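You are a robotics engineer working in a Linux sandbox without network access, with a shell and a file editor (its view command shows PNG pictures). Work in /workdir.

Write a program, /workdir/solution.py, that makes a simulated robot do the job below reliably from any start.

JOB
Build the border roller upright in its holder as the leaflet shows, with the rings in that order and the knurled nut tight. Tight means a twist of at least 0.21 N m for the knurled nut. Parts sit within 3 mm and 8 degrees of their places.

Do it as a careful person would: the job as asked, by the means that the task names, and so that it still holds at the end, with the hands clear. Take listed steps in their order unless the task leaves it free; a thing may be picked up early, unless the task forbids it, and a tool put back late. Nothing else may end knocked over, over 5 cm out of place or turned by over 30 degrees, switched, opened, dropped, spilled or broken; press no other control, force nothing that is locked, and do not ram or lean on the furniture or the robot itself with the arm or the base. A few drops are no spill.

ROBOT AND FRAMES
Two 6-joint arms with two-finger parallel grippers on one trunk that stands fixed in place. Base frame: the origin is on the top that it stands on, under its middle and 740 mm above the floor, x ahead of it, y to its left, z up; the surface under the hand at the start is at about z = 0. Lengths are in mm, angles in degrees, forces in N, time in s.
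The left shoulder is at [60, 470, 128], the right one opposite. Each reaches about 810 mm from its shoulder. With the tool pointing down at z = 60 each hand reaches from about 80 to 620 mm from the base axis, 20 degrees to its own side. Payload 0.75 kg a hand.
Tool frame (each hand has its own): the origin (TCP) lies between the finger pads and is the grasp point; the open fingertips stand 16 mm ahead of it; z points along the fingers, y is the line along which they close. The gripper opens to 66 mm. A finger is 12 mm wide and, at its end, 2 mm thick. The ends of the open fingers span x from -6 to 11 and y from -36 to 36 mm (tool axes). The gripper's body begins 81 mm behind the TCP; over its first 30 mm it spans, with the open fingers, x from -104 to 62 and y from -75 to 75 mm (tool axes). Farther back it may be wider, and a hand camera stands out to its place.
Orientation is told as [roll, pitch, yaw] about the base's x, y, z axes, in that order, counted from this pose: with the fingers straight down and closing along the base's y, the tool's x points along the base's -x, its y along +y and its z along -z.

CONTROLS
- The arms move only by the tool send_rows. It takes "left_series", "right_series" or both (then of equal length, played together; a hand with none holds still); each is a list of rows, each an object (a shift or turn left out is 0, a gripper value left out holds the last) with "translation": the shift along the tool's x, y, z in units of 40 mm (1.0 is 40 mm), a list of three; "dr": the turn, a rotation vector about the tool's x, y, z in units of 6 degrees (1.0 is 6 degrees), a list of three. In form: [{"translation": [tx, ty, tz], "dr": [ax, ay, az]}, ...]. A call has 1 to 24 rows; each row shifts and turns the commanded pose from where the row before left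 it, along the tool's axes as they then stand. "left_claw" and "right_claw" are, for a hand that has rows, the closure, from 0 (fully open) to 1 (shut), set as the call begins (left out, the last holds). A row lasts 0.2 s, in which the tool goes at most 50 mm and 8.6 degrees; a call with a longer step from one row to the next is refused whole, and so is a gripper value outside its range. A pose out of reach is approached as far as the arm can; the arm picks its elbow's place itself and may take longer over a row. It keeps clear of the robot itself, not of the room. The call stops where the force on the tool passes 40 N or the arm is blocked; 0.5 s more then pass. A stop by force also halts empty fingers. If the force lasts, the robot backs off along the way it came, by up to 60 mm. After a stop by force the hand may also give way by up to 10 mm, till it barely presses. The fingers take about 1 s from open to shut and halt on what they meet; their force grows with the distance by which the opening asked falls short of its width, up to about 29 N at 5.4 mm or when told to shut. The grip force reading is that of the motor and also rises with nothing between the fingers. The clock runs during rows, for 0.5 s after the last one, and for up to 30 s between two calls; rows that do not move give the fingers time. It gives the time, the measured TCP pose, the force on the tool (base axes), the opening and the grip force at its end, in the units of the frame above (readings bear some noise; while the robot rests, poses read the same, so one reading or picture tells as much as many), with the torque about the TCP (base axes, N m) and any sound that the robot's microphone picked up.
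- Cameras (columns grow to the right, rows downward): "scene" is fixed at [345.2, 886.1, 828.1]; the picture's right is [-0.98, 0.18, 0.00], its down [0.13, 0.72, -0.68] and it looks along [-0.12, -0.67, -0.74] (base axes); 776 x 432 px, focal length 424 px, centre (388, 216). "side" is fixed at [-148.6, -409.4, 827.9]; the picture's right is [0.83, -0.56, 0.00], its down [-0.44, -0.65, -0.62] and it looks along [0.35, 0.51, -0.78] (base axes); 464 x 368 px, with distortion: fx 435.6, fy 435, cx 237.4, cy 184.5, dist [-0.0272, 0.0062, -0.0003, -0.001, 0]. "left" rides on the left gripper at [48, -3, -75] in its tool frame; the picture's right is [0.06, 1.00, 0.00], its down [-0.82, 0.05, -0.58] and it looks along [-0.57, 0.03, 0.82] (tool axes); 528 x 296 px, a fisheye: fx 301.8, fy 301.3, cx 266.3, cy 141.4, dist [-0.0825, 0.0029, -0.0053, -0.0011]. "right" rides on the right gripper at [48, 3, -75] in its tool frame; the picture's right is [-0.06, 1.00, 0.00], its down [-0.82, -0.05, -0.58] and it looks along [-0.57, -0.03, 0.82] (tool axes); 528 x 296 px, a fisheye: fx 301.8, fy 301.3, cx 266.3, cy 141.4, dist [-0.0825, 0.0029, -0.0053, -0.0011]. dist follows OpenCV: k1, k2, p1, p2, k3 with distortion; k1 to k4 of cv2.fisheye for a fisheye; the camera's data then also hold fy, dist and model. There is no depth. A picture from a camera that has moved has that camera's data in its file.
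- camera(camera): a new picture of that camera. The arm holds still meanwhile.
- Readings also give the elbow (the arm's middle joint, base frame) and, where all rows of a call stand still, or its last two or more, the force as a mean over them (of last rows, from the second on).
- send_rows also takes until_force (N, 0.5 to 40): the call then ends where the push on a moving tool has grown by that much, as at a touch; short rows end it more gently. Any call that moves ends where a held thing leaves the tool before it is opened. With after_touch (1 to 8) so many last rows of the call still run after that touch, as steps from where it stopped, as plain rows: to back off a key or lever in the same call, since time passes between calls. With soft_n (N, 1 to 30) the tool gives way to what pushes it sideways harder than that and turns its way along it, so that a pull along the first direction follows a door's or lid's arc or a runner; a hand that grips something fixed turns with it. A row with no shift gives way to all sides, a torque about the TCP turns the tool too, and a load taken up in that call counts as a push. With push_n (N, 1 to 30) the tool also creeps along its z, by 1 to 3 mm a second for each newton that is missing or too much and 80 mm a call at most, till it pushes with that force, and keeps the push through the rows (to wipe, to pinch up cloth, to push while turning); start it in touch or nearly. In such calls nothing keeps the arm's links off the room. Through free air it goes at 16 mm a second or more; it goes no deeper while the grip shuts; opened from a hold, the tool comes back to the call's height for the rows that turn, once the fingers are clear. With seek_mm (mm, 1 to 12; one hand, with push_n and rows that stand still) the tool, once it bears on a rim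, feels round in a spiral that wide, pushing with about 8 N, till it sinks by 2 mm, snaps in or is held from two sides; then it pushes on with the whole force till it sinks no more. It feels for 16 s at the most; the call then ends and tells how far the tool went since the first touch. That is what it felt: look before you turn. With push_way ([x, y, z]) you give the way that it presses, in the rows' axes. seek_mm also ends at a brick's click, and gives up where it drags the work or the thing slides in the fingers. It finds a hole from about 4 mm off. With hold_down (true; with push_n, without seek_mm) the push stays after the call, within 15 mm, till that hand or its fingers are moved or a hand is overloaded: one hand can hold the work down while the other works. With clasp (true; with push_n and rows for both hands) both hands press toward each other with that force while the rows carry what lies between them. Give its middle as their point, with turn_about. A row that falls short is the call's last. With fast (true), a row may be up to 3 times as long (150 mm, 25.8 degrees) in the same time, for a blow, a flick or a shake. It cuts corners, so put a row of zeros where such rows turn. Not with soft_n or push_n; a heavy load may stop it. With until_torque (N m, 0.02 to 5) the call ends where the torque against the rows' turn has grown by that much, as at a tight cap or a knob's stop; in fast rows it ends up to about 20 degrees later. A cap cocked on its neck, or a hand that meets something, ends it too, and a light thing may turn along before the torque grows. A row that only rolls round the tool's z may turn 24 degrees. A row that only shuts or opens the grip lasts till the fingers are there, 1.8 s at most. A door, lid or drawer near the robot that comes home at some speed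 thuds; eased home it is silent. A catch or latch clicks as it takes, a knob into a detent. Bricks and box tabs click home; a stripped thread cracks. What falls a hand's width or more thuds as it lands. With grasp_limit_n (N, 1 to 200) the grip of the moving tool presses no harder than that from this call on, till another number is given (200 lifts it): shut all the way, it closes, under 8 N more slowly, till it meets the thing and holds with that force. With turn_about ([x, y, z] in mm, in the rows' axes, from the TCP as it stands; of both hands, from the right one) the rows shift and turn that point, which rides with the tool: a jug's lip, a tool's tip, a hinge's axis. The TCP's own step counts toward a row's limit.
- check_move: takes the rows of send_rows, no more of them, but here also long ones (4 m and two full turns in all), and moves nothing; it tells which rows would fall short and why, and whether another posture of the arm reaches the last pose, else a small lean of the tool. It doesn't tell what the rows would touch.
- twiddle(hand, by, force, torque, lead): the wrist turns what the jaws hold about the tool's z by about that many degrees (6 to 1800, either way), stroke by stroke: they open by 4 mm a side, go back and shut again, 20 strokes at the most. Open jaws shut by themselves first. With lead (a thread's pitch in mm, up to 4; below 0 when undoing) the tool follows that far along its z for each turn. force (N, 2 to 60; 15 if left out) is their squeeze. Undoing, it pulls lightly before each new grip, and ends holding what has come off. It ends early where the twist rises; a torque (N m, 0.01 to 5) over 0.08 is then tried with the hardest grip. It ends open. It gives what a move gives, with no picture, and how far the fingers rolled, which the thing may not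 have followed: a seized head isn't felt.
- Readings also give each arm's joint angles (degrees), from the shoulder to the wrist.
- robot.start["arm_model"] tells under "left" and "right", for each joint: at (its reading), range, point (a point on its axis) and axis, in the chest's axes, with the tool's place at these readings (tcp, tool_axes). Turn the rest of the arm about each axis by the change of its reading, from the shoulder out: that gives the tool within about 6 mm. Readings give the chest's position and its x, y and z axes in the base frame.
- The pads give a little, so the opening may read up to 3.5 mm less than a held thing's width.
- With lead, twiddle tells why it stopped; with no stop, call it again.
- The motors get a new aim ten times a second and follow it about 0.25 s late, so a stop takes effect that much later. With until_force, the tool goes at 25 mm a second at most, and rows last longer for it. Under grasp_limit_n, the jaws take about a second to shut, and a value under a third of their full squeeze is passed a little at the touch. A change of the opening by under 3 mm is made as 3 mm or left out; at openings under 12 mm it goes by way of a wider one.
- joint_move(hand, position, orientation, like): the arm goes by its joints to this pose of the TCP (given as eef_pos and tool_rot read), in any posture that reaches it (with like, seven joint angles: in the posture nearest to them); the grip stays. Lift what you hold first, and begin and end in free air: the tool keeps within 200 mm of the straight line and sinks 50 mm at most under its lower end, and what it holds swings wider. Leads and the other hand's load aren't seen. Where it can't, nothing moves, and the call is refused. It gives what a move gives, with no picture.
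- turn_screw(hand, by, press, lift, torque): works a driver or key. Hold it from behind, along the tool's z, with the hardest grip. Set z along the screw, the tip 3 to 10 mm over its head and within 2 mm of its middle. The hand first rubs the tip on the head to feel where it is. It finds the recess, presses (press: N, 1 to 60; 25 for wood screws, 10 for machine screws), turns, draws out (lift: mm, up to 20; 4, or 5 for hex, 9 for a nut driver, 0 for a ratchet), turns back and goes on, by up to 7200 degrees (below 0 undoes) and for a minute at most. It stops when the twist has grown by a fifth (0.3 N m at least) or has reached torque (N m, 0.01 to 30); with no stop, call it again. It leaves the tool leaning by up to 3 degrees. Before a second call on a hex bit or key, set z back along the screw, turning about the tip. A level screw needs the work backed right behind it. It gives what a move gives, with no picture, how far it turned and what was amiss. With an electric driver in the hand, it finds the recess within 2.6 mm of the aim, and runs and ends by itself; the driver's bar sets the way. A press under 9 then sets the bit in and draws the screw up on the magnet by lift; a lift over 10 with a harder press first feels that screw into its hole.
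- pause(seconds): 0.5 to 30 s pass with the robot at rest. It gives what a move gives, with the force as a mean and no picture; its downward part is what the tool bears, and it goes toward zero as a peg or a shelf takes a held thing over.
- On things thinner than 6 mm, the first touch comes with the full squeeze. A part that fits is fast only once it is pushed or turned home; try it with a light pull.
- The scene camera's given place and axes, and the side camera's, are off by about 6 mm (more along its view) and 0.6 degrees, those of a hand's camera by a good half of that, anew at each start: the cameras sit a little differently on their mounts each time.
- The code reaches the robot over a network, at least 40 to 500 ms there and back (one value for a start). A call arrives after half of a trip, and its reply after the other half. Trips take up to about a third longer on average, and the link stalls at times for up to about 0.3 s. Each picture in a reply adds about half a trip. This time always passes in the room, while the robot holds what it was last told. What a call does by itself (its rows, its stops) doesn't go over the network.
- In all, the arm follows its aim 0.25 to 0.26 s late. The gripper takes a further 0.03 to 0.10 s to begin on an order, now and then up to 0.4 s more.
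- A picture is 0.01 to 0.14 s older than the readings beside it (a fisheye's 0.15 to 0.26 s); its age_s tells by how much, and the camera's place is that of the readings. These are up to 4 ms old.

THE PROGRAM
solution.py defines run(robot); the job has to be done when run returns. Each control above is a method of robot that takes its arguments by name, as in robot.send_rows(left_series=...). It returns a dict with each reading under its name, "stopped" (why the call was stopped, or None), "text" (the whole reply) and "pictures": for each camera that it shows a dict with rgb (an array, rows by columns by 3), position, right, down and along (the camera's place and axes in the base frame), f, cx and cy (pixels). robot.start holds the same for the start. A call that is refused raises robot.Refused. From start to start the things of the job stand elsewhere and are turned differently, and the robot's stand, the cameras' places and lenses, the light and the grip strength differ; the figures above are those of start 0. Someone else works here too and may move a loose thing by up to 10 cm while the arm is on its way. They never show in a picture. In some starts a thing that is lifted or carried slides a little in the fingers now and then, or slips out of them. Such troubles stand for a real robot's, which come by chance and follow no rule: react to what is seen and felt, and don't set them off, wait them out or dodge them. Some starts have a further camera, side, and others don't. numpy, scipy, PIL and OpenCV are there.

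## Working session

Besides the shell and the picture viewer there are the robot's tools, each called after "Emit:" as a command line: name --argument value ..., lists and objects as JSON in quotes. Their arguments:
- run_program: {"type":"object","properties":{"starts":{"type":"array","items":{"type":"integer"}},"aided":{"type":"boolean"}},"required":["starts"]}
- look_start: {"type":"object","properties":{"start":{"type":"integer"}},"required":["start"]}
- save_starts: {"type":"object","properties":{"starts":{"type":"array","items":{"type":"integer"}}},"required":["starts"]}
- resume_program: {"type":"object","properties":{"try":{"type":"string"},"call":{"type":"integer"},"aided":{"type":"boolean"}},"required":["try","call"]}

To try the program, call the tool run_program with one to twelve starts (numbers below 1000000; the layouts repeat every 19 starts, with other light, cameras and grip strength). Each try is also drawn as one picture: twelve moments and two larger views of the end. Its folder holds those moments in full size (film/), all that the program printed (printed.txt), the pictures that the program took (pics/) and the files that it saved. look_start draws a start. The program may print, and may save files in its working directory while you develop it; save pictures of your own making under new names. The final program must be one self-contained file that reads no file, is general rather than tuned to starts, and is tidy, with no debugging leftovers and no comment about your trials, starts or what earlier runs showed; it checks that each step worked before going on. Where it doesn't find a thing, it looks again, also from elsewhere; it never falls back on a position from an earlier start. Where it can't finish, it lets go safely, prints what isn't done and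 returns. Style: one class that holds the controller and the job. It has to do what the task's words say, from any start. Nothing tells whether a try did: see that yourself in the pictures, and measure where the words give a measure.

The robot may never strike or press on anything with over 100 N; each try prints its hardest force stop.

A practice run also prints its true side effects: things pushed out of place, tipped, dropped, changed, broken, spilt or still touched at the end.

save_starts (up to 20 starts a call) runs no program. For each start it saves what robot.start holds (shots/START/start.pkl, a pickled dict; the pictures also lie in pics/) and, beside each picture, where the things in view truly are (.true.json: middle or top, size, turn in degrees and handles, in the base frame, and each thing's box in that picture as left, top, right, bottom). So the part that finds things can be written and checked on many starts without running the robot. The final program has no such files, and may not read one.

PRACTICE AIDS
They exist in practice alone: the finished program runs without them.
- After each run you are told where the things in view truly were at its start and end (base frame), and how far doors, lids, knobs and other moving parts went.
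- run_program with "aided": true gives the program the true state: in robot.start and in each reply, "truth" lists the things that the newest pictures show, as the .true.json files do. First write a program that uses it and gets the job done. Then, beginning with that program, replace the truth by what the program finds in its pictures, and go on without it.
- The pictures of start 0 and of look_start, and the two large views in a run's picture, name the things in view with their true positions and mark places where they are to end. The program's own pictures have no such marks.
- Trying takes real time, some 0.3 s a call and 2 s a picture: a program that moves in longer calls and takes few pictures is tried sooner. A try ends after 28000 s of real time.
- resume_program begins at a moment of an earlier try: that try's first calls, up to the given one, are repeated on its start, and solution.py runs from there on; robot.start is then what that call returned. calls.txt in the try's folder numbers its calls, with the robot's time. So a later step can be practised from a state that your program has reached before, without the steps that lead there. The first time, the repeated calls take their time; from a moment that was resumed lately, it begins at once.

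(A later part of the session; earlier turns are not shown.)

```bash
cd /workdir; cat src/p0_geom.py src/p1_cam.py src/p2_shapes.py
```

```text
"""Builds the border roller on its spindle in the holder, as the leaflet shows.

The hand cameras survey the table, and views of the holder calibrate both arms.
Every part is looked at again before it is gripped, measured in the fingers,
threaded on the spindle and checked there.  Lengths are in mm, angles in degrees.
"""
from contextlib import suppress
from itertools import product
from types import SimpleNamespace

import cv2
import numpy as np
from scipy.ndimage import maximum_filter
from scipy.optimize import least_squares
from scipy.spatial.transform import Rotation

UP = np.array([0.0, 0.0, 1.0])
DOWN = np.diag([-1.0, 1.0, -1.0])  # the tool's axes with the fingers straight down

# The arms.
UPPER_ARM, FOREARM, HAND, CRANK = 305.85, 300.0, 199.74, 11.227
JOINT_LOW = np.array([-170.0, -95.0, 21.0, -168.0, 14.0, -168.0])
JOINT_HIGH = np.array([170.0, 66.0, 163.0, 168.0, 121.0, 168.0])
JOINT_WEIGHTS = np.array([2, 2, 2, 1.5, 1.5, 0.6])
PARKED = np.array([0.0, -35.0, 105.0, 0.0, 105.0, 0.0])
SURVEY = np.array([
    [-10, 0, 70, 0, 100, 160], [30, -15, 85, 0, 100, 160], [30, -15, 85, 0, 115, 45],
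    [50, 15, 55, 0, 115, 0], [50, 0, 70, 0, 115, -45], [50, 0, 70, 0, 100, -160],
    [30, -15, 85, 0, 100, -160], [40, 0, 70, 0, 115, 0], [0, -15, 85, 0, 115, 45]], float)
FULL_OPENING = 66.0
HOVER = 6.0  # the gap under a load while it is lined up
RING_GRIP = 8.0  # newtons; the rubber rings squash under more
RELAY_COST = 5.0
TIGHT = 0.21  # N m that the nut has to bear
STROKE = 155.0  # how far the wrist turns either way while it works the nut
PAD = np.array([2.0, 0.0, 12.0])  # the point between the fingertips that a grip centres on

# Balls (x, y, z, radius) that fill a finger, from its pad outward, and the gripper's body.
FINGER_BALLS = np.array([
    [1, 2, 12, 4], [5, 2, 12, 4], [2, 4, 2, 8], [-6, 8, -12, 9], [8, 8, -12, 9], [-12, 13, -28, 12],
    [12, 13, -28, 12], [-14, 18, -46, 16], [14, 18, -46, 16], [-7, 18, -64, 15], [7, 18, -64, 15]], float)
BODY_BALLS = np.array(
    [[x, y, -93, 14] for x in (-8, 8) for y in range(-66, 67, 22)]
    + [[52, 0, -82, 14], [32, 0, -87, 10], [-50, 0, -122, 15], [-12, 0, -115, 34], [-12, 0, -155, 38]]
    + [[x, y, -116, 25] for x in (-102, -78) for y in (-8, 8)], float)


def turn(axis, angle):
    """Rotation matrices about the x, y or z axis (0, 1, 2), for any array of angles."""
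    angle = np.radians(angle)
    i, j = (axis + 1) % 3, (axis + 2) % 3
    out = np.zeros(np.shape(angle) + (3, 3))
    out[..., axis, axis] = 1
    out[..., i, i] = out[..., j, j] = np.cos(angle)
    out[..., j, i] = np.sin(angle)
    out[..., i, j] = -np.sin(angle)
    return out


def from_vector(vector):
    return Rotation.from_rotvec(vector, degrees=True).as_matrix()


def to_vector(axes):
    return Rotation.from_matrix(axes).as_rotvec(degrees=True)


def apply(axes, vector):
    return np.einsum("...ij,...j->...i", axes, vector)


def norm(vector):
    return np.linalg.norm(vector, axis=-1)


def unit(vector):
    return vector / (norm(vector)[..., None] + 1e-12)


def heading(vector):
    return np.degrees(np.arctan2(vector[..., 1], vector[..., 0]))


def wrap(angle, period=360.0):
    return (angle + period / 2) % period - period / 2


def lean(axis):
    """The angle between a unit vector and the vertical."""
    return np.degrees(np.arccos(np.clip(np.abs(axis[..., 2]), 0, 1)))


def without(things, *dropped):
    return [thing for thing in things if not any(thing is other for other in dropped)]


def forward(side, joints):
    """The TCP (from the shoulder), the tool's axes and the elbow for these joint angles."""
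    swing, shoulder, elbow, roll, pitch, spin = np.moveaxis(joints, -1, 0)
    plane = turn(2, side * swing)
    forearm = plane @ turn(1, shoulder + elbow)
    axes = forearm @ turn(2, side * roll) @ turn(1, pitch) @ turn(2, side * spin)
    bend = UPPER_ARM * (plane @ turn(1, shoulder + CRANK))[..., 2]
    return bend + FOREARM * forearm[..., 2] + HAND * axes[..., 2], axes, bend


def inverse(side, tcp, axes):
    """Joint angles for a TCP given from the shoulder; the arm is stretched where it is too far."""
    wrist = tcp - HAND * axes[..., 2]
    span = norm(wrist)
    rise = np.degrees(np.arccos(wrist[..., 2] / span))
    spread = (UPPER_ARM ** 2 - FOREARM ** 2) / span
    upper = rise - np.degrees(np.arccos(np.clip((span + spread) / (2 * UPPER_ARM), -1, 1)))
    lower = rise + np.degrees(np.arccos(np.clip((span - spread) / (2 * FOREARM), -1, 1)))
    local = turn(1, -lower) @ turn(2, -heading(wrist)) @ axes
    return np.stack([
        side * heading(wrist), upper - CRANK, lower - upper + CRANK, side * heading(local[..., 2]),
        np.degrees(np.arccos(np.clip(local[..., 2, 2], -1, 1))),
        side * np.degrees(np.arctan2(local[..., 2, 1], -local[..., 2, 0]))], -1)


def within_limits(joints):
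    return ((joints >= JOINT_LOW) & (joints <= JOINT_HIGH)).all(-1)


def cramp(joints):
    """How near the joints are to their limits: 0 well clear of them, and 1 for each that is at one."""
    edge = np.minimum(joints - JOINT_LOW, JOINT_HIGH - joints)
    return (np.maximum(1 - edge / [8, 8, 22, 15, 12, 15], 0) ** 2).sum(-1)


def typical_lag(joints):
    """How far each joint rests from its command, after moving down (row 0) or up (row 1) its range."""
    level = np.sin(np.radians(joints[1] + joints[2]))
    reach = (UPPER_ARM * np.sin(np.radians(joints[1] + CRANK)) + FOREARM * level) / 400
    sag = np.array([0, reach - 0.13, 0.46 * level, 0, 0, 0])
    return sag + np.outer([1, -1], [0.15, 0.62 * reach + 0.06, 0.33, 0.13, 0.15, 0.12])


def eased(length, step):
    """Fractions of a way that starts and ends gently, in strides of at most `step`."""
    count = int(np.ceil(length / step)) + 2
    strides = np.minimum(np.minimum(np.arange(count), np.arange(count)[::-1]) + 1, 3)
    return np.cumsum(strides) / strides.sum()


def rows_between(tcp, axes, goal, goal_axes):
    """Rows of send_rows that lead straight from one commanded pose to the next."""
    twist = to_vector(axes.T @ goal_axes)
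    if norm(goal - tcp) + norm(twist[:2]) < 1e-4:
        count = int(abs(twist[2]) // 23) + 1
        return [{"dr": [0.0, 0.0, twist[2] / count / 6]}] * count
    count = int(max(norm(goal - tcp) // 48, norm(twist) // 8.3)) + 1
    return [{"translation": ((axes @ from_vector(twist * i / count)).T @ (goal - tcp) / count / 40).tolist(),
             "dr": (twist / count / 6).tolist()} for i in range(count)]


def post(place, radius, top):
    """Distance function of an upright cylinder that stands on the table."""
    def distance(points):
        out, over = norm(points[..., :2] - place[:2]) - radius, points[..., 2] - top
        return np.where((out > 0) & (over > 0), np.hypot(out, over), np.maximum(out, over))
    return distance


def rod(start, end, radius):
    """Distance function of a rod with round ends."""
    def distance(points):
        along = np.clip((points - start) @ (end - start) / norm(end - start) ** 2, 0, 1)
        return norm(points - start - along[..., None] * (end - start)) - radius
    return distance


def slab(middle, axes, half):
    """Distance function of a box."""
    def distance(points):
        out = np.abs((points - middle) @ axes) - half
        return norm(np.maximum(out, 0)) + np.minimum(out.max(-1), 0)
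    return distance


# ------------------------------------------------------------------ pictures

LENS_PLACE = np.array([48.0, 3.0, -74.5])  # on the right hand; the left one is its mirror image
# Expected errors of six joint readings, the shoulder's place, and the camera's place and turn on its mount.
FIT_SPREAD = np.array([1.5, 1.5, 1.5, 2.5, 2.5, 2.5, 4, 4, 4, 3, 3, 5, 0.4, 0.4, 0.4])
WORK_AREA = np.array([[-80.0, -620.0], [700.0, 720.0]])
SEARCH_PLACES = np.array([[x, y, 0.0] for x in (190, 430) for y in (-560, -330, -110, 110, 330, 560)])
UNKNOWN_TOP = 170.0  # the height of the tallest thing that may stand where nothing has been seen yet


def bend_angle(lens, angle):
    square = angle * angle
    k1, k2, k3, k4 = lens["dist"]
    return 1 + square * (k1 + square * (k2 + square * (k3 + square * k4)))


def to_pixels(lens, points):
    """Pixels of points given in a fisheye camera's axes."""
    out = np.maximum(np.hypot(points[..., 0], points[..., 1]), 1e-9)
    angle = np.minimum(np.arctan2(out, points[..., 2]), 1.35)
    scale = angle * bend_angle(lens, angle) / out
    return points[..., :2] * scale[..., None] * [lens["f"], lens["fy"]] + [lens["cx"], lens["cy"]]


def pixel_rays(lens, pixels):
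    flat = (pixels - [lens["cx"], lens["cy"]]) / [lens["f"], lens["fy"]]
    angle = norm(flat)
    for _ in range(10):
        angle = norm(flat) / bend_angle(lens, angle)
    return np.concatenate([unit(flat) * np.sin(angle)[..., None], np.cos(angle)[..., None]], -1)


def camera_pose(arm, read, fit):
    """The true place and axes of a hand camera; `fit` holds the errors that FIT_SPREAD lists."""
    tcp, axes, _ = forward(arm.side, read + fit[:6])
    place = LENS_PLACE * [1, arm.side, 1] + arm.mount @ fit[9:12]
    return arm.shoulder + fit[6:9] + tcp + axes @ place, axes @ arm.mount @ from_vector(fit[12:])


def eye(view):
    return camera_pose(view.arm, view.read, view.arm.fit)


def project(view, points):
    place, axes = eye(view)
    return to_pixels(view.arm.lens, (points - place) @ axes)


def sample(image, pixels):
    """The image at an array of pixels with two or more axes; zero outside it."""
    grid = pixels.reshape(-1, pixels.shape[-2], 2).astype(np.float32)
    out = cv2.remap(image, grid, None, cv2.INTER_LINEAR)
    return out.reshape(pixels.shape[:-1] + image.shape[2:])


def plane(area, height, step):
    """A grid of points on a level plane; its first axis runs along x and its second along y."""
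    x, y = np.meshgrid(*(np.arange(low, high, step) for low, high in area.T), indexing="ij")
    return np.stack([x, y, np.full_like(x, height)], -1)


def around(place, reach):
    return place[:2] + np.array([[-reach], [reach]])


def from_above(view, grid):
    """The picture laid onto a grid of points, and where it is not hidden by the fingers."""
    pixels = project(view, grid)
    return sample(view.image, pixels), sample(view.clear, pixels) > 0.99


def correlate(field, kernel):
    return cv2.filter2D(field.astype(np.float32), -1, kernel.astype(np.float32), borderType=cv2.BORDER_CONSTANT)


def like_table(colours):
    """Which colours, given as shares of the table's, could be the bare table's."""
    level = colours.mean(-1)
    return (level > 0.7) & (level < 1.25) & (np.ptp(colours, axis=-1) < 0.13 * level)


def edge_field(views, grid):
    """Edges that the views agree on in a plane, as complex numbers at twice the angle of their normal."""
    total, weights = np.zeros(grid.shape[:2], complex), np.zeros(grid.shape[:2])
    colours = np.zeros(grid.shape)
    for view in views:
        image, seen = from_above(view, grid)
        slope = cv2.Sobel(image, -1, 0, 1) / 8 + 1j * cv2.Sobel(image, -1, 1, 0) / 8
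        edge = (slope * slope).sum(-1)
        offset = eye(view)[0] - grid
        weight = cv2.erode(seen.astype(np.uint8), np.ones((3, 3))) * offset[..., 2] / norm(offset) ** 3 * 1e6
        total += weight * edge / (np.abs(edge) + 0.04 ** 2)
        colours += weight[..., None] * image
        weights += weight
    return total / (weights + 0.3), colours / (weights[..., None] + 1e-6), weights


def match_outline(field, points, tangents, step):
    """How well an edge field bears out an outline that is laid on each of its cells, up to 1."""
    half = int(np.abs(points[:, :2]).max() / step) + 4
    kernel = np.zeros((2 * half + 1, 2 * half + 1), complex)
    cells = np.round(points[:, :2] / step).astype(int) + half
    np.add.at(kernel, tuple(cells.T), -(tangents[:, 0] + 1j * tangents[:, 1]) ** 2 / len(points))
    return correlate(field.real, kernel.real) + correlate(field.imag, kernel.imag)


def peaks(score, floor, apart, most):
    """Cells of the highest local maxima of a score."""
    cells = np.argwhere((score == maximum_filter(score, apart)) & (score > floor))
    return sorted(map(tuple, cells), key=lambda cell: -score[cell])[:most]


def find_edges(view, thing, reach):
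    """Searches the picture across a thing's expected outline, by `reach` pixels either way."""
    place, axes = eye(view)
    points, tangents = thing.outline((place - thing.place) @ thing.axes)
    seen = (points @ thing.axes.T + thing.place - place) @ axes
    pixels = to_pixels(view.arm.lens, seen)
    along = unit(to_pixels(view.arm.lens, seen + 0.1 * tangents @ thing.axes.T @ axes) - pixels)
    across = along[:, ::-1] * [-1, 1]
    offsets = np.arange(-reach - 1.5, reach + 1.6, 0.5)
    probes = pixels[:, None] + offsets[:, None] * across[:, None]
    shown = (sample(view.clear, probes[:, len(offsets) // 2 + np.array([-3, 0, 3])]) > 0.99).all(1)
    profile = sum(sample(view.image, probes + shift * along[:, None]) for shift in (-1.5, 0, 1.5)) / 3
    slope = norm(profile[:, 3:] - profile[:, :-3])
    offsets = (offsets[3:] + offsets[:-3]) / 2
    crest = np.where((slope[:, 1:-1] >= slope[:, 2:]) & (slope[:, 1:-1] >= slope[:, :-2]), slope[:, 1:-1], 0)
    best = np.argmax(np.sqrt(crest) * np.exp(-0.5 * (offsets[1:-1] / reach) ** 2), 1)
    before, top, after = (slope[np.arange(len(best)), best + shift] for shift in range(3))
    offset = offsets[best + 1] + 0.25 * np.clip((after - before) / np.maximum(2 * top - before - after, 1e-6), -2, 2)
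    found = shown & (crest.max(1) > 0) & (top > view.grain)
    return SimpleNamespace(
        view=view, thing=thing, points=points[found], across=across[found], offset=offset[found],
        pixels=(pixels + offset[:, None] * across)[found], shown=int(shown.sum()), total=len(points))


def adjust(marks, things, freedom, softness, arms=()):
    """Moves the things, and calibrates the arms, till the outlines lie on the edges that were marked.

    `freedom` is the expected error of each thing along and about its own x, y and z, through its middle.
    """
    marks = [mark for mark in marks if len(mark.points)]
    free = np.flatnonzero(freedom)
    starts = [(thing.place, thing.axes) for thing in things]
    fixed = [eye(mark.view) for mark in marks]

    def misses(values):
        for i, arm in enumerate(arms):
            arm.fit = values[15 * i:15 * i + 15] * FIT_SPREAD
        for thing, (place, axes), share in zip(things, starts, values[15 * len(arms):].reshape(len(things), -1)):
            change = np.zeros(6)
            change[free] = share * np.asarray(freedom)[free]
            thing.axes = axes @ from_vector(change[3:])
            thing.place = place + axes @ change[:3] + (axes - thing.axes)[:, 2] * thing.height / 2
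        out = []
        for mark, (place, axes) in zip(marks, [eye(mark.view) for mark in marks] if arms else fixed):
            seen = (mark.points @ mark.thing.axes.T + mark.thing.place - place) @ axes
            miss = ((to_pixels(mark.view.arm.lens, seen) - mark.pixels) * mark.across).sum(1) / softness
< truncated lines 340-406 >
...lace, axes):
    def distance(points):
        return np.minimum(slab(holder.place, holder.axes, np.array([*PLATE, PLATE_TOP + 5]))(points),
                          slab(holder.place, holder.axes, np.array([BOSS, BOSS, BOSS_TOP]))(points))

    holder = SimpleNamespace(place=place, axes=axes, outline=holder_outline, height=BOSS_TOP, solids=[distance])
    return holder


def spot_holder(view, area, yaws):
    """The best place and yaw in one picture for the holder's dark plate on the bare table, with a score."""
    step = 3.0
    grid = plane(area, 6.0, step)
    image, seen = from_above(view, grid)
    level = image.mean(-1)
    dark = seen & (level > 0.25) & (level < 0.8) & (image[..., 2] > 1.12 * image[..., 0]) & (np.ptp(image, axis=-1) < 0.42)
    bare = seen & like_table(image)
    best = (0.0, None, None)
    for yaw in yaws:
        local = plane(np.array([[-90, -90], [91, 91]]), 0, step) @ turn(2, yaw)
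        out = (np.abs(local[..., :2]) - PLATE).max(-1)
        inside, outside = (out > -16) & (out < 0), (out > 0) & (out < 14)
        score = correlate(dark, inside / inside.sum()) * correlate(bare, outside / outside.sum())
        if score.max() > best[0]:
            best = (score.max(), grid[np.unravel_index(score.argmax(), score.shape)] * [1, 1, 0], yaw)
    return best


# Radius of the top face, thickness and width in the fingers.
SIZES = {"end disc": (25.2, 10.0, 51.0), "spacer": (18.85, 10.0, 38.0), "nut": (15.4, 12.0, 31.0),
         "blue ring": (24.0, 16.0, 50.0), "red ring": (24.0, 16.0, 50.0),
         "yellow ring": (24.0, 16.0, 50.0), "green ring": (24.0, 16.0, 50.0)}
LEAFLET_ORDER = ("end disc", "blue ring", "spacer", "red ring", "spacer", "yellow ring", "spacer", "green ring",
                 "end disc")
# Heights along the spindle, from the end of its foot.
COLLAR_LOW, COLLAR_HIGH, BAR_TOP, TAPER_TOP, STUD_TOP = 24.0, 30.0, 139.0, 145.0, 157.0
BAR, COLLAR, STUD = 7.0, 15.0, 3.8
SEAT = 10.0  # the height of the foot's end in the holder
# Freedoms of a fit (see `adjust`).
FLAT, UPRIGHT, ANY_WAY = (10, 10, 0, 0, 0, 0), (10, 10, 0, 0, 0, 15), (10, 10, 10, 10, 10, 10)
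CALIBRATING, IN_HAND, STACKED = (30, 30, 0, 0, 0, 10), (3, 1, 1.5, 0.4, 1.2, 0.3), (0.7, 0.7, 5, 0, 0, 0)


def new_part(name, place, axes):
    """A ring, spacer, end disc or nut; its place is the middle of its lower face."""
    radius, height, width = SIZES[name]

    def outline(viewer):
        top, bottom = circle(radius, height, 40), circle(radius, 0, 40)
        facing = ((viewer - bottom[0]) * bottom[2]).sum(1) / (viewer[2] - height)
        if name == "spacer":
            return joined((top, facing < 0.03), (bottom, facing >= 0.03))
        return joined((top, slice(None)))

    part = SimpleNamespace(name=name, place=place, axes=axes, outline=outline, height=height, width=width)
    part.balls = np.c_[circle(width / 2 - 9, height / 2, 8)[0], np.full(8, 9.0)]
    part.solids = [lambda points: post(np.zeros(2), width / 2, height)((points - part.place) @ part.axes)]
    return part


def upright_lines(feet, low, high, count):
    """Points and tangents of lines along z that rise from the given points of the xy plane."""
    heights = np.tile(np.linspace(low, high, count), len(feet))
    return np.c_[np.repeat(feet, count, 0), heights], np.tile(UP, (len(heights), 1))


def spindle_outline(viewer):
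    def beside_bar(points):
        share = np.linspace(0, 1, 12)[:, None, None] * 30 / norm(viewer - points)[:, None]
        path = points + share * (viewer - points)
        return (np.abs(path[..., :2]).max(-1) > BAR + 0.5).all(0)

    corners = np.array([[1, 1], [-1, 1], [-1, -1], [1, -1]]) * BAR
    toward = unit(viewer[:2])
    sideways = np.array([-toward[1], toward[0]])
    bearing = (corners - viewer[:2]) @ sideways / ((viewer[:2] - corners) @ toward)
    facing = np.abs(viewer[:2]) > BAR + 0.15 * norm(viewer[:2])
    shown = {np.argmin(bearing), np.argmax(bearing)} | ({np.argmax(corners @ toward)} if facing.all() else set())
    bar = upright_lines(corners[sorted(shown)], COLLAR_HIGH + 8, BAR_TOP - 3, 18)
    stud = upright_lines(np.outer([-STUD, STUD], sideways), TAPER_TOP + 2, STUD_TOP - 2, 3)
    collar = circle(COLLAR - 0.7, COLLAR_HIGH if viewer[2] > COLLAR_HIGH else COLLAR_LOW, 32)
    tip = circle(STUD - 0.5, STUD_TOP, 10)
    ends = [rectangle(BAR, BAR, height, 6, 0.7) for height in (COLLAR_HIGH, BAR_TOP)]
    foot = upright_lines(corners[sorted(shown)], 3, COLLAR_LOW - 8, 4)
    side_on = viewer[2] < 0.6 * norm(viewer[:2])
    ends += [rectangle(BAR, BAR, 0, 6, 0.7)] * int(side_on)
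    return joined((bar, slice(None)), (stud, slice(None)), (collar, beside_bar(collar[0])), (foot, slice(side_on * 99)),
                  (tip, (tip[2][:, :2] @ toward) * np.sign(viewer[2] - STUD_TOP) < -0.5),
                  *((end, end[2][:, :2] @ toward > 0.6) for end in ends))


def new_spindle(place, axes):
    """The spindle; its place is the end of its foot."""
    def distance(points):
        local = (points - spindle.place) @ spindle.axes
        return np.minimum(rod(4 * UP, (STUD_TOP - 9) * UP, 9.5)(local), norm(local - COLLAR_LOW * UP) - COLLAR)

    balls = np.array([[0, 0, height, 9.5] for height in np.linspace(9, STUD_TOP - 9, 11)] + [[0, 0, COLLAR_LOW + 3, COLLAR]])
    spindle = SimpleNamespace(name="spindle", place=place, axes=axes, outline=spindle_outline, height=STUD_TOP,
                              width=2 * BAR, balls=balls, solids=[distance])
    return spindle


def face_colour(part, views):
    """The median colour of a part's top face, from those pictures that show it."""
    radius = SIZES[part.name][0]
    points = circle(max(radius - 6, 0.5 * radius + 6.3) if part.name != "nut" else 10, part.height, 24)[0]
    found = [from_above(view, (points @ part.axes.T + part.place)[None]) for view in views]
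    colours = [colour for image, seen in found for colour in image[seen]]
    return np.median(colours, axis=0) if len(colours) > 8 else np.ones(3)


def names_for(colour):
    """The parts that may have this colour."""
    red, green, blue = colour
    if green > 1.13 * max(red, blue):
        return {"green ring"}
    if blue > 1.45 * red:
        return {"blue ring"}
    if blue < 0.76 * green and red > 0.9 * green:
        return {"yellow ring", "nut"}
    if red > 1.4 * max(green, blue):
        return {"red ring"}
    return {name for name, fits in (("spacer", green < 0.78), ("end disc", green > 0.45), ("nut", green > 1.35)) if fits}


def read_hole(part, views):
    """Turns a part's axes to its square hole; gives how plainly that shows."""
    local = plane(around(np.zeros(2), 14), part.height - 0.5, 0.5)
    field = edge_field(views, local @ part.axes.T + part.place)[0][norm(local[..., :2]) < 13]
    moment = (field * field).mean()
    part.axes = part.axes @ turn(2, np.angle(moment, deg=True) / 4)
    return abs(moment)


def in_sight(place, views, most=6):
    """The nearest pictures in which a place is not hidden by the fingers."""
    showing = [view for view in views if sample(view.clear, project(view, place[None, None]))[0, 0] > 0.99]
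    return sorted(showing, key=lambda view: norm(eye(view)[0] - place))[:most]


def spot_parts(views, area):
    """The rings, spacers, end discs and the nut that lie flat on the table, the surest first."""
    step = 2.0
    found = []
    for height, kinds in ((11, ("end disc", "spacer", "nut")), (16, ("blue ring",))):
        grid = plane(area, height, step)
        field = edge_field(views, grid)[0]
        for kind in kinds:
            score = match_outline(field, *circle(SIZES[kind][0], 0, 120)[:2], step)
            for cell in peaks(score, 0.25, 11, 14):
                part = new_part(kind, grid[cell] * [1, 1, 0], np.eye(3))
                showing = in_sight(part.place, views)
                names = [name for name in names_for(face_colour(part, showing)) if SIZES[name] == SIZES[kind]]
                if names:
                    part = new_part(names[0], part.place, part.axes)
                    part.score = snap(part, showing, FLAT, (4, 2.5)) + score[cell]
                    holed = kind == "nut" or read_hole(part, showing) > 0.022
                    if part.score > (1.15 if holed else 1.55):
                        found.append(part)
    found.sort(key=lambda part: -part.score)
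    return [part for i, part in enumerate(found) if all(norm(part.place - other.place) > 28 for other in found[:i])]


def fit_spindle(place, axes, views, freedom):
    """The spindle fitted from a rough pose, in whichever turn about its length suits the pictures best."""
    tries = [new_spindle(place, axes @ turn(2, roll)) for roll in (0, 22, 45, 68)]
    for spindle in tries:
        spindle.score = snap(spindle, views, freedom, (5, 3, 2))
    return max(tries, key=lambda spindle: spindle.score)


def standing_spindles(views, area, taken):
    """Fits of a spindle that stands on the bare table, clear of the things in `taken`, found by its collar."""
    step = 2.0
    grid = plane(area, COLLAR_HIGH - 1, step)
    field, colours, weights = edge_field(views, grid)
    apart = np.min([solid(grid * [1, 1, 0]) for thing in taken for solid in thing.solids], axis=0)
    halo = np.abs(norm(plane(around(np.zeros(2), 50), 0, step)) - 35) < 12
    strange = correlate((weights > 0) & (apart > 12) & ~like_table(colours), halo / halo.sum())
    score = match_outline(field, *circle(COLLAR - 0.5, 0, 80)[:2], step) * (apart > 4) * (strange < 0.15)
    return [fit_spindle(grid[cell] * [1, 1, 0], np.eye(3), in_sight(grid[cell] + 50 * UP, views), UPRIGHT)
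            for cell in peaks(score, 0.15, 11, 4)]


def lying_spindles(views, area, taken):
    """Fits of a spindle that lies on the table or across something low, found by the two edges of its bar."""
    step, yaws = 2.0, turn(2, np.arange(0, 180, 3))
    points, tangents, _ = (part[np.r_[50:100, 150:200]] for part in rectangle(50, BAR, 0, 50, 1))
    found = []
    for height in (14, 22, 32):
        grid = plane(area, height, step)
        field = edge_field(views, grid)[0]
        clear = np.min([solid(grid) for thing in taken for solid in thing.solids], axis=0) > 2
        scores = np.array([match_outline(field, points @ axes.T, tangents @ axes.T, step) for axes in yaws]) * clear
        for cell, way in product(peaks(scores.max(0), 0.3, 41, 3), (90, -90)):
            axes = yaws[scores[:, cell[0], cell[1]].argmax()] @ turn(1, way)
            showing = in_sight(grid[cell], views, 8)
            spindle = new_spindle(grid[cell] - BAR * UP - 80 * axes[:, 2], axes)
            snap(spindle, showing, (10, 10, 0, 10, 10, 10), (4, 2.5))
            slid = [new_spindle(spindle.place + slide * spindle.axes[:, 2], spindle.axes) for slide in range(-40, 41, 4)]
            spindle = max(slid, key=lambda spindle: support(spindle, showing))
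            spindle.score = snap(spindle, showing, ANY_WAY, (4, 2.5))
            found.append(spindle)
    return found


def spot_spindle(views, area, taken):
    """A list of the spindle where the pictures show it best, or an empty one."""
    def believable(spindle):
        axis = spindle.place + spindle.balls[:, :3] @ spindle.axes.T
        room = min(solid(axis).min() for thing in taken for solid in thing.solids)
        return spindle.score > 0.62 and min(room, axis[:, 2].min()) > 3.5

    found = list(filter(believable, standing_spindles(views, area, taken)))
    if all(spindle.score < 0.75 for spindle in found):
        found += filter(believable, lying_spindles(views, area, taken))
    return sorted(found, key=lambda spindle: spindle.score)[-1:]


def best_match(field, grid, outline, yaws, weight=None):
    """The score, place and axes at which a level outline suits an edge field best."""
    best = (-1.0, None, None)
    for axes in turn(2, np.array(yaws)):
        score = match_outline(field, outline[0] @ axes.T, outline[1] @ axes.T, grid[1, 0, 0] - grid[0, 0, 0])
        score = score * weight(axes) if weight else score
        if score.max() > best[0]:
            best = (score.max(), grid[np.unravel_index(score.argmax(), score.shape)] * [1, 1, 0], axes)
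    return best


def spot_leaflet(views):
    """The leaflet's slanted stand, found by its lower edge with the pale paper behind it; None if it does not show."""
    step = 4.0
    grid = plane(WORK_AREA, 3, step)
    field, colours, _ = edge_field(views, grid)
    paper = np.clip((colours.min(-1) - 1.05) * 8, 0, 1)
    local = plane(around(np.zeros(2), 250), 0, step)

    def paper_behind(axes):
        depth, run = np.moveaxis((local @ axes)[..., :2], -1, 0)
        band = (depth > 0) & (depth < 24) & (np.abs(run) < LEAFLET_HALF)
        return correlate(paper, band / band.sum())

    edge = np.outer(np.linspace(-LEAFLET_HALF, LEAFLET_HALF, 200), [0, 1, 0]), np.tile([0.0, 1.0, 0.0], (200, 1))
    score, place, axes = best_match(field, grid, edge, np.arange(-45, 45, 1.5), paper_behind)
    if score < 0.12:
        return None
    slanted = axes @ turn(1, LEAFLET_SLANT)
    return SimpleNamespace(place=place, axes=slanted, solids=[
        slab(place + slanted @ [60, 0, 150], slanted, np.array([64, LEAFLET_HALF + 6, 156])),
        slab(place + axes @ [120, 0, 20], axes, np.array([90, LEAFLET_HALF + 6, 20]))])


def spot_clutter(views, known):
    """The wooden block, and whatever else that is large and pale or coloured, taken as tall as a bottle."""
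    step = 3.0
    grid = plane(WORK_AREA, BLOCK_TOP, step)
    field, colours, _ = edge_field(views, grid)
    wooden = colours[..., 0] > 1.3 * colours[..., 2]
    share = correlate(wooden, np.full((17, 17), 1 / 289))
    score, place, axes = best_match(field, grid, rectangle(BLOCK, BLOCK, 0, 30), range(0, 90, 5), lambda _: share)
    solids = [slab(place, axes, np.array([BLOCK + 1, BLOCK + 1, BLOCK_TOP]))] if score > 0.25 else []
    apart = np.min([solid(grid * [1, 1, 0]) for solid in solids + [s for thing in known for s in thing.solids]], axis=0)
    level = colours.mean(-1)
    coloured = (np.ptp(colours, axis=-1) > 0.2 * level) & (colours.max(-1) > 0.5)
    strange = (coloured | (level > 1.27)) & (apart > 25)
    for operation, size in ((cv2.MORPH_OPEN, 2), (cv2.MORPH_CLOSE, 13), (cv2.MORPH_OPEN, 9)):
        strange = cv2.morphologyEx(strange.astype(np.uint8), operation, np.ones((size, size)))
    _, labels, boxes, _ = cv2.connectedComponentsWithStats(strange)
    large = (labels > 0) & (boxes[:, 2:4].max(1) * step > 78)[labels]
    large[:-14] |= (large & coloured)[14:]  # a bottle's coloured shoulder shows behind its foot
    gap = cv2.distanceTransform((~large).astype(np.uint8), cv2.DIST_L2, 5) * step - 12

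    def distance(points):
        cells = np.clip(np.round((points[..., :2] - WORK_AREA[0]) / step).astype(int), 0, np.array(gap.shape) - 1)
        return np.hypot(np.clip(gap[cells[..., 0], cells[..., 1]], 0, 999), np.maximum(points[..., 2] - BOTTLE_TOP, 0))

    return SimpleNamespace(solids=solids + [distance])
```

```bash
cd /workdir; sed -n 155,179p src/p1_cam.py; sed -n 1,50p src/p2_shapes.py; cat src/p3_motion.py
```

```text
            thing.axes = axes @ from_vector(change[3:])
            thing.place = place + axes @ change[:3] + (axes - thing.axes)[:, 2] * thing.height / 2
        out = []
        for mark, (place, axes) in zip(marks, [eye(mark.view) for mark in marks] if arms else fixed):
            seen = (mark.points @ mark.thing.axes.T + mark.thing.place - place) @ axes
            miss = ((to_pixels(mark.view.arm.lens, seen) - mark.pixels) * mark.across).sum(1) / softness
            out.append(np.sign(miss) * np.sqrt(np.log1p(miss * miss)) * softness)
        return np.concatenate(out + [values])

    first = np.concatenate([arm.fit / FIT_SPREAD for arm in arms] + [np.zeros(len(free) * len(things))])
    misses(least_squares(misses, first, max_nfev=15, ftol=1e-4).x)


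def snap(thing, views, freedom, reaches=(5, 3, 2)):
    """Fits a thing to its edges in the views; gives the share of its visible outline that they bear out."""
    for reach in reaches:
        adjust([find_edges(view, thing, reach) for view in views], [thing], freedom, reach / 4)
    return support(thing, views)


def support(thing, views, least=0.4):
    marks = [find_edges(view, thing, 3) for view in views]
    marks = [mark for mark in marks if mark.shown > least * mark.total]
    near = [np.abs(mark.offset) < max(1.2, 150 / norm(eye(mark.view)[0] - thing.place)) for mark in marks]
    return sum(hits.sum() for hits in near) / max(sum(mark.shown for mark in marks), 1)


# ------------------------------------------------------------------ the things of the job

PLATE, PLATE_TOP, PLATE_ROUNDING = (45.1, 55.1), 9.0, 4.1
BOSS, BOSS_TOP, SOCKET_MOUTH = 22.2, 34.4, 9.25
LEAFLET_HALF, LEAFLET_SLANT = 210.0, 30.0
BLOCK, BLOCK_TOP, BOTTLE_TOP = 35.0, 32.0, 120.0


def circle(radius, height, count, middle=(0, 0)):
    """Points, tangents and outward normals of a level circle."""
    out = turn(2, np.arange(count) * 360 / count)
    return out[..., 0] * radius + [*middle, height], out[..., 1], out[..., 0]


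def rectangle(half_x, half_y, height, count, part=0.85):
    """Points, tangents and outward normals of the middle part of a level rectangle's sides."""
    sides = np.repeat(turn(2, np.arange(4) * 90), count, 0)
    run = np.tile(np.linspace(-part, part, count), 4)[:, None]
    return (sides[..., 0] + run * sides[..., 1]) * [half_x, half_y, 0] + height * UP, sides[..., 1], sides[..., 0]


def joined(*pieces):
    """Points and tangents of several pieces of outline, each with a mask of what is visible."""
    return (np.vstack([piece[0][shown] for piece, shown in pieces]),
            np.vstack([piece[1][shown] for piece, shown in pieces]))


def holder_outline(viewer):
    def beside_boss(points):
        heights = np.linspace(0, 1, 6)[:, None] * (BOSS_TOP - points[:, 2]) / (viewer[2] - points[:, 2])
        return np.abs((points + heights[..., None] * (viewer - points))[..., :2]).max(-1).min(0) > BOSS + 3

    points, tangents, normals = rectangle(PLATE[0] - PLATE_ROUNDING, PLATE[1] - PLATE_ROUNDING, 0, 14, 0.9)
    points[:, 2] = np.where(((viewer - points) * normals).sum(1) > 0, PLATE_ROUNDING, PLATE_TOP - PLATE_ROUNDING)
    rim = unit(np.cross(tangents, viewer - points))
    points = points + rim * PLATE_ROUNDING * np.sign((rim * normals).sum(1))[:, None]
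    pieces = [((points, tangents), beside_boss(points)), (rectangle(BOSS, BOSS, BOSS_TOP, 10), slice(None)),
              (rectangle(SOCKET_MOUTH, SOCKET_MOUTH, BOSS_TOP, 4, 0.7), slice(None))]
    for middle in product((-32, 32), (-42, 42)):
        washer = circle(7.3, 9.3, 10, middle)
        facing = ((viewer - washer[0]) * washer[2]).sum(1) > -0.3 * viewer[2]
        pieces.append((washer, beside_boss(washer[0]) & facing))
    return joined(*pieces)


def new_holder(place, axes):
    def distance(points):
        return np.minimum(slab(holder.place, holder.axes, np.array([*PLATE, PLATE_TOP + 5]))(points),


class RollerBuilder:
    """The controller of both arms and the job."""

    def __init__(self, robot):
        self.robot = robot
        self.arms = [self.describe_arm(name, side) for name, side in (("left", -1), ("right", 1))]
        self.now = None
        self.take_readings(robot.start)
        for arm in self.arms:
            arm.aim = arm.read
        self.holder = self.spindle = None
        self.fixtures = []
        self.loose = []
        self.stack = []
        self.last_seen = {}

    def describe_arm(self, name, side):
        """An arm's state: `aim` is its command, and `fit` its calibration (see `camera_pose`)."""
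        start = self.robot.start
        picture = start["pictures"][name]
        axes = Rotation.from_euler("xyz", start[name + "_tool_rot"], degrees=True).as_matrix() @ DOWN
        return SimpleNamespace(
            name=name, side=side, shoulder=np.add(start["chest position"], start["arm_model"][name]["point"][1]),
            lens={key: picture[key] for key in ("f", "fy", "cx", "cy", "dist")},
            mount=axes.T @ np.stack([picture["right"], picture["down"], picture["along"]], 1),
            fit=np.zeros(15), aim=None, rising=np.zeros(6, int), extra_lag=np.zeros((2, 6)),
            read=None, opening=FULL_OPENING, held=None, grip=None, sight=None)

    # ---------------------------------------------------------------- moving

    def take_readings(self, reply):
        self.now = reply
        for arm in self.arms:
            axes = Rotation.from_euler("xyz", reply[arm.name + "_tool_rot"], degrees=True).as_matrix() @ DOWN
            arm.read = inverse(arm.side, reply[arm.name + "_eef_pos"] - arm.shoulder, axes)
            arm.opening = reply[arm.name + "_opening"]
        return reply

    def send(self, arm, rows, claw=None, **options):
        if claw is not None:
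            options[arm.name + "_claw"] = float(np.clip(claw, 0, 1))
        return self.take_readings(self.robot.send_rows(**{arm.name + "_series": rows}, **options))

    @staticmethod
    def joints(arm):
        """The arm's calibrated joint angles."""
        return arm.read + arm.fit[:6]

    def pose(self, arm, joints=None):
        """The true TCP and tool axes, now or at the given calibrated joint angles."""
        tcp, axes, _ = forward(arm.side, self.joints(arm) if joints is None else joints)
        return tcp + arm.shoulder + arm.fit[6:9], axes

    @staticmethod
    def solve(arm, tcp, axes):
        return inverse(arm.side, tcp - arm.shoulder - arm.fit[6:9], axes)

    @staticmethod
    def lag(arm, read):
        return (typical_lag(read) + arm.extra_lag)[arm.rising, np.arange(6)]

    def synchronise(self, arm):
        """Gives the arm an absolute command where it stands, so that its command is known again."""
        aim = arm.read - typical_lag(arm.read).mean(0)
        tcp, axes, _ = forward(arm.side, aim)
        try:
            self.take_readings(self.robot.joint_move(
                hand=arm.name, position=(tcp + arm.shoulder).tolist(), like=np.insert(aim, 2, 0).tolist(),
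                orientation=Rotation.from_matrix(axes @ DOWN).as_euler("xyz", degrees=True).tolist()))
        except self.robot.Refused:
            return
        arm.aim, arm.extra_lag = aim, np.zeros((2, 6))

    def follow(self, arm, path, free=True, **options):
        """Runs through calibrated joint angles, leading each joint by its friction; tells why it stopped, if so.

        What a joint is off by after a move through `free` air corrects the lead that it gets from then on.
        """
        began = last = arm.read
        aims = []
        for read in path - arm.fit[:6]:
            moving = np.abs(read - last) > 0.02
            arm.rising = np.where(moving, read > last, arm.rising).astype(int)
            last = np.where(moving, read, last)
            if not aims and len(path) > 1:
                aims.append(began - self.lag(arm, began))
            aims.append(read - self.lag(arm, read))
        stopped = self.command(arm, *forward(arm.side, np.array(aims))[:2], **options)
        if free and not stopped:
            miss = np.clip(arm.read - last, -0.8, 0.8) * (last != began)
            gain = np.where(np.arange(2)[:, None] == arm.rising, 0.65, 0.45)
            arm.extra_lag = np.clip(arm.extra_lag + gain * miss, -2, 2)
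        return stopped

    def command(self, arm, tcps, axes, **options):
        """Takes the arm's command through poses that are given from its shoulder; tells why it stopped, if so."""
        poses = [forward(arm.side, arm.aim)[:2], *zip(tcps, axes)]
        rows = [row for a, b in zip(poses, poses[1:]) for row in rows_between(*a, *b)]
        for first in range(0, len(rows), 24):
            stopped = self.send(arm, rows[first:first + 24], **options)["stopped"]
            if stopped:
                arm.aim = arm.read
                return stopped
        arm.aim = inverse(arm.side, *poses[-1])
        return None

    def line(self, arm, tcp, axes, step=12.0, **options):
        """Moves the tool straight to a true pose."""
        start, start_axes = self.pose(arm)
        twist = to_vector(start_axes.T @ axes)
        share = eased(max(norm(tcp - start), 5 * norm(twist)), step)[:, None]
        return self.follow(arm, self.solve(arm, start + share * (tcp - start), start_axes @ from_vector(share * twist)),
                           **options)

    def settle(self, arm, tcp, axes, sideways, upward=3.5):
        """Works off the error that friction left over, in free air, till it is within the given bounds."""
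        goal = self.solve(arm, tcp, axes)
        for _ in range(6):
            now = self.joints(arm)
            miss = self.pose(arm)[0] - tcp
            if norm(miss / [sideways, sideways, upward]) < 1 and np.abs(goal - now).max() < 1.2:
                return
            if self.follow(arm, np.where(np.abs(goal - now) > [0.06, 0.15, 0.12, 0.15, 0.15, 0.5], goal, now)[None]):
                return

    def shift(self, arm, steps, twists=0.0, about=np.zeros(3), **options):
        """Takes the command through offsets, and turns about an upright line at `about` from the TCP, from where it is."""
        tcp, axes, _ = forward(arm.side, arm.aim)
        turns = turn(2, np.broadcast_to(twists, len(steps)))
        return self.command(arm, tcp + steps + about - turns @ about, turns @ axes, **options)

    def roll(self, arm, angle):
        """Turns the wrist alone, the way that tightens a nut."""
        aims = arm.aim + np.outer([0.5, 1], [0, 0, 0, 0, 0, arm.side * angle])
        return self.command(arm, *forward(arm.side, aims)[:2])

    def lower(self, arm, tcp, axes, press=8.0, step=5.0):
        """Brings the tool down to a pose, pressing on by up to `press` mm; gives the height that it stays above it."""
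        stopped = self.line(arm, tcp, axes, step, free=False)
        while (short := self.pose(arm)[0][2] - tcp[2]) > 1 and press > 0 and not stopped:
            stopped = self.shift(arm, -min(short, press, 6) * UP[None])
            press -= np.clip(short, 4, 6)
        return short

    def creep(self, arm, tcp, free):
        """Lowers the tool to a point, or to a light touch on the way; gives the height that it stays above the point.

        Only the elbow and wrist move, in short steps, since the shoulder's friction would throw the tool off its line.
        Down to `free` above the point nothing can be touched, so the push there is the elbow's own friction.
        """
        friction = 5.0
        for _ in range(int(self.pose(arm)[0][2] - tcp[2]) + 6):
            miss = tcp - self.pose(arm)[0]
            effects = self.pose(arm, self.joints(arm) + np.eye(6)[2:5])[0] - self.pose(arm)[0]
            push = unit(effects[2] - effects[0]) @ self.now[arm.name + "_ft_force"]
            if -miss[2] > free:
                friction = max(friction, push)
            if miss[2] > 0 or push > friction + 2.5:
                break
            change = np.r_[0, 0, np.linalg.solve(effects.T, np.r_[0.4 * miss[:2], -1.2]), 0]
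            change[np.abs(change) < 0.06] = 0
            lag = self.lag(arm, arm.read)
            arm.rising = np.where(change != 0, change > 0, arm.rising).astype(int)
            if self.command(arm, *forward(arm.side, [arm.aim + change + lag - self.lag(arm, arm.read)])[:2]):
                break
        return self.pose(arm)[0][2] - tcp[2]

    def set_opening(self, arm, width, **options):
        return self.send(arm, [{}], claw=1 - width / FULL_OPENING, **options)

    # ---------------------------------------------------------------- keeping clear

    def balls(self, arm, joints, opening=None):
        """Middles and radii of balls that fill the hand and forearm: as they are now, or empty with this opening."""
        finger = FINGER_BALLS + [0, (opening or arm.opening) / 2, 0, 0]
        local = np.vstack([finger, finger * [1, -1, 1, 1], BODY_BALLS])
        if arm.held and not opening:
            load = arm.held.balls
            local = np.vstack([local, np.c_[(load[:, :3] - arm.grip[0]) @ arm.grip[1], load[:, 3]]])
        tcp, axes, elbow = forward(arm.side, joints)
        wrist = tcp - HAND * axes[..., 2]
        link = wrist[..., None, :] + np.linspace(0, 1, 6)[:, None] * (elbow - wrist)[..., None, :]
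        middles = np.concatenate([tcp[..., None, :] + local[:, :3] @ np.swapaxes(axes, -1, -2), link], -2)
        return middles + arm.shoulder + arm.fit[6:9], np.r_[local[:, 3], np.full(6, 52.0)]

    def other(self, arm):
        return self.arms[arm is self.arms[0]]

    def obstacles(self, spare=()):
        """Distance functions of the robot's stand and of the things on the table, but for those in `spare`."""
        out = [post(np.array([-5.0, 0.0]), 55, 1000)]
        for arm in self.arms:
            out += [post(arm.shoulder, 113, 40), post(arm.shoulder, 82, 170)]
        return out + [solid for thing in without(self.fixtures + self.stack + self.loose, *spare) for solid in thing.solids]

    def clearance(self, arm, joints, opening=None, spare=(), floor=0.0, parked=False):
        """The least distance to the room and the other arm, as it stands or `parked`; below zero for postures out of reach."""
        out = np.full(len(joints), -100.0)
        usable = within_limits(joints - arm.fit[:6])
        middles, radii = self.balls(arm, joints[usable], opening)
        other = self.other(arm)
        tcp, axes, elbow = forward(other.side, PARKED if parked else self.joints(other))
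        hand, wrist, elbow = other.shoulder + [tcp - 110 * axes[:, 2], tcp - HAND * axes[:, 2], elbow]
        distance = middles[..., 2] - floor
        for solid in self.obstacles(spare) + [rod(hand, wrist, 130), rod(wrist, elbow, 60), rod(elbow, other.shoulder, 60)]:
            distance = np.minimum(distance, solid(middles))
        out[usable] = (distance - radii).min(-1)
        return out

    def raised(self, arm, joints, height):
        """The posture with the TCP lifted to a height, and drawn in as far as that needs."""
        tcp, axes, _ = forward(arm.side, joints)
        wrist = tcp - HAND * axes[:, 2] + max(height - tcp[2] - arm.shoulder[2], 0) * UP
        wrist[:2] *= min(1, np.sqrt(max(590 ** 2 - wrist[2] ** 2, 1)) / norm(wrist[:2]))
        return np.clip(inverse(arm.side, wrist + HAND * axes[:, 2], axes), JOINT_LOW + 5, JOINT_HIGH - 5)

    def strides(self, arm, start, goal, step):
        tcps, axes, _ = forward(arm.side, np.linspace(start, goal, 9))
        twist = norm(to_vector(np.swapaxes(axes[:-1], 1, 2) @ axes[1:])).sum()
        share = eased(max(norm(np.diff(tcps, axis=0)).sum(), 5.5 * twist), step)
        return start + share[:, None] * (goal - start)

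    def route(self, arm, goal):
        """Corners of a clear way through the joints to a posture, or None."""
        start = np.clip(self.joints(arm), JOINT_LOW + arm.fit[:6] + 0.01, JOINT_HIGH + arm.fit[:6] - 0.01)
        ends = np.array([start, goal])
        slack = np.minimum(self.clearance(arm, ends) - 2, 25)
        if slack[1] < -6:
            return None
        tcps = self.pose(arm, ends)[0]
        ways = [[]] + [[self.raised(arm, start, low), self.raised(arm, goal, high)]
                       for low, high in sorted(product((110, 170, 240, 310, 380), repeat=2), key=sum)]
        ways += [[way[0], PARKED + (way[0] + way[1]) / 2 * [swing, 0, 0, 0, 0, 1], way[1]]
                 for swing, way in product((1, 0.6), ways[1:])]
        best, least = None, np.inf
        for way in ways:
            corners = [start] + way + [goal]
            path = np.vstack([self.strides(arm, a, b, 14) for a, b in zip(corners, corners[1:])])
            apart = norm(self.pose(arm, path)[0][:, None] - tcps)
            room = self.clearance(arm, path)
            short = (np.minimum((slack + 0.15 * apart).min(1), 25) - room).max()
            if short <= 0:
                return corners
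            if short < least and (room > np.minimum((slack + 0.03 * apart).min(1), 10) - 2).all():
                best, least = corners, short
        return best

    def travel(self, arm, goal, step=40.0):
        """Goes to a posture by a clear way; tells whether it got there."""
        for _ in range(2):
            corners = self.route(arm, goal)
            if corners is None:
                return False
            stopped = self.follow(arm, np.vstack([self.strides(arm, a, b, step) for a, b in zip(corners, corners[1:])
                                                  if b is goal or np.abs(b - a).max() > 0.1]))
            if not stopped and np.abs(self.joints(arm) - goal).max() < 2.5:
                return True
            self.synchronise(arm)
            if arm.held and not self.holds(arm):
                break
        return False

    def park(self, arm):
        if np.abs(self.joints(arm) - PARKED).max() > 6:
            self.travel(arm, PARKED)
```

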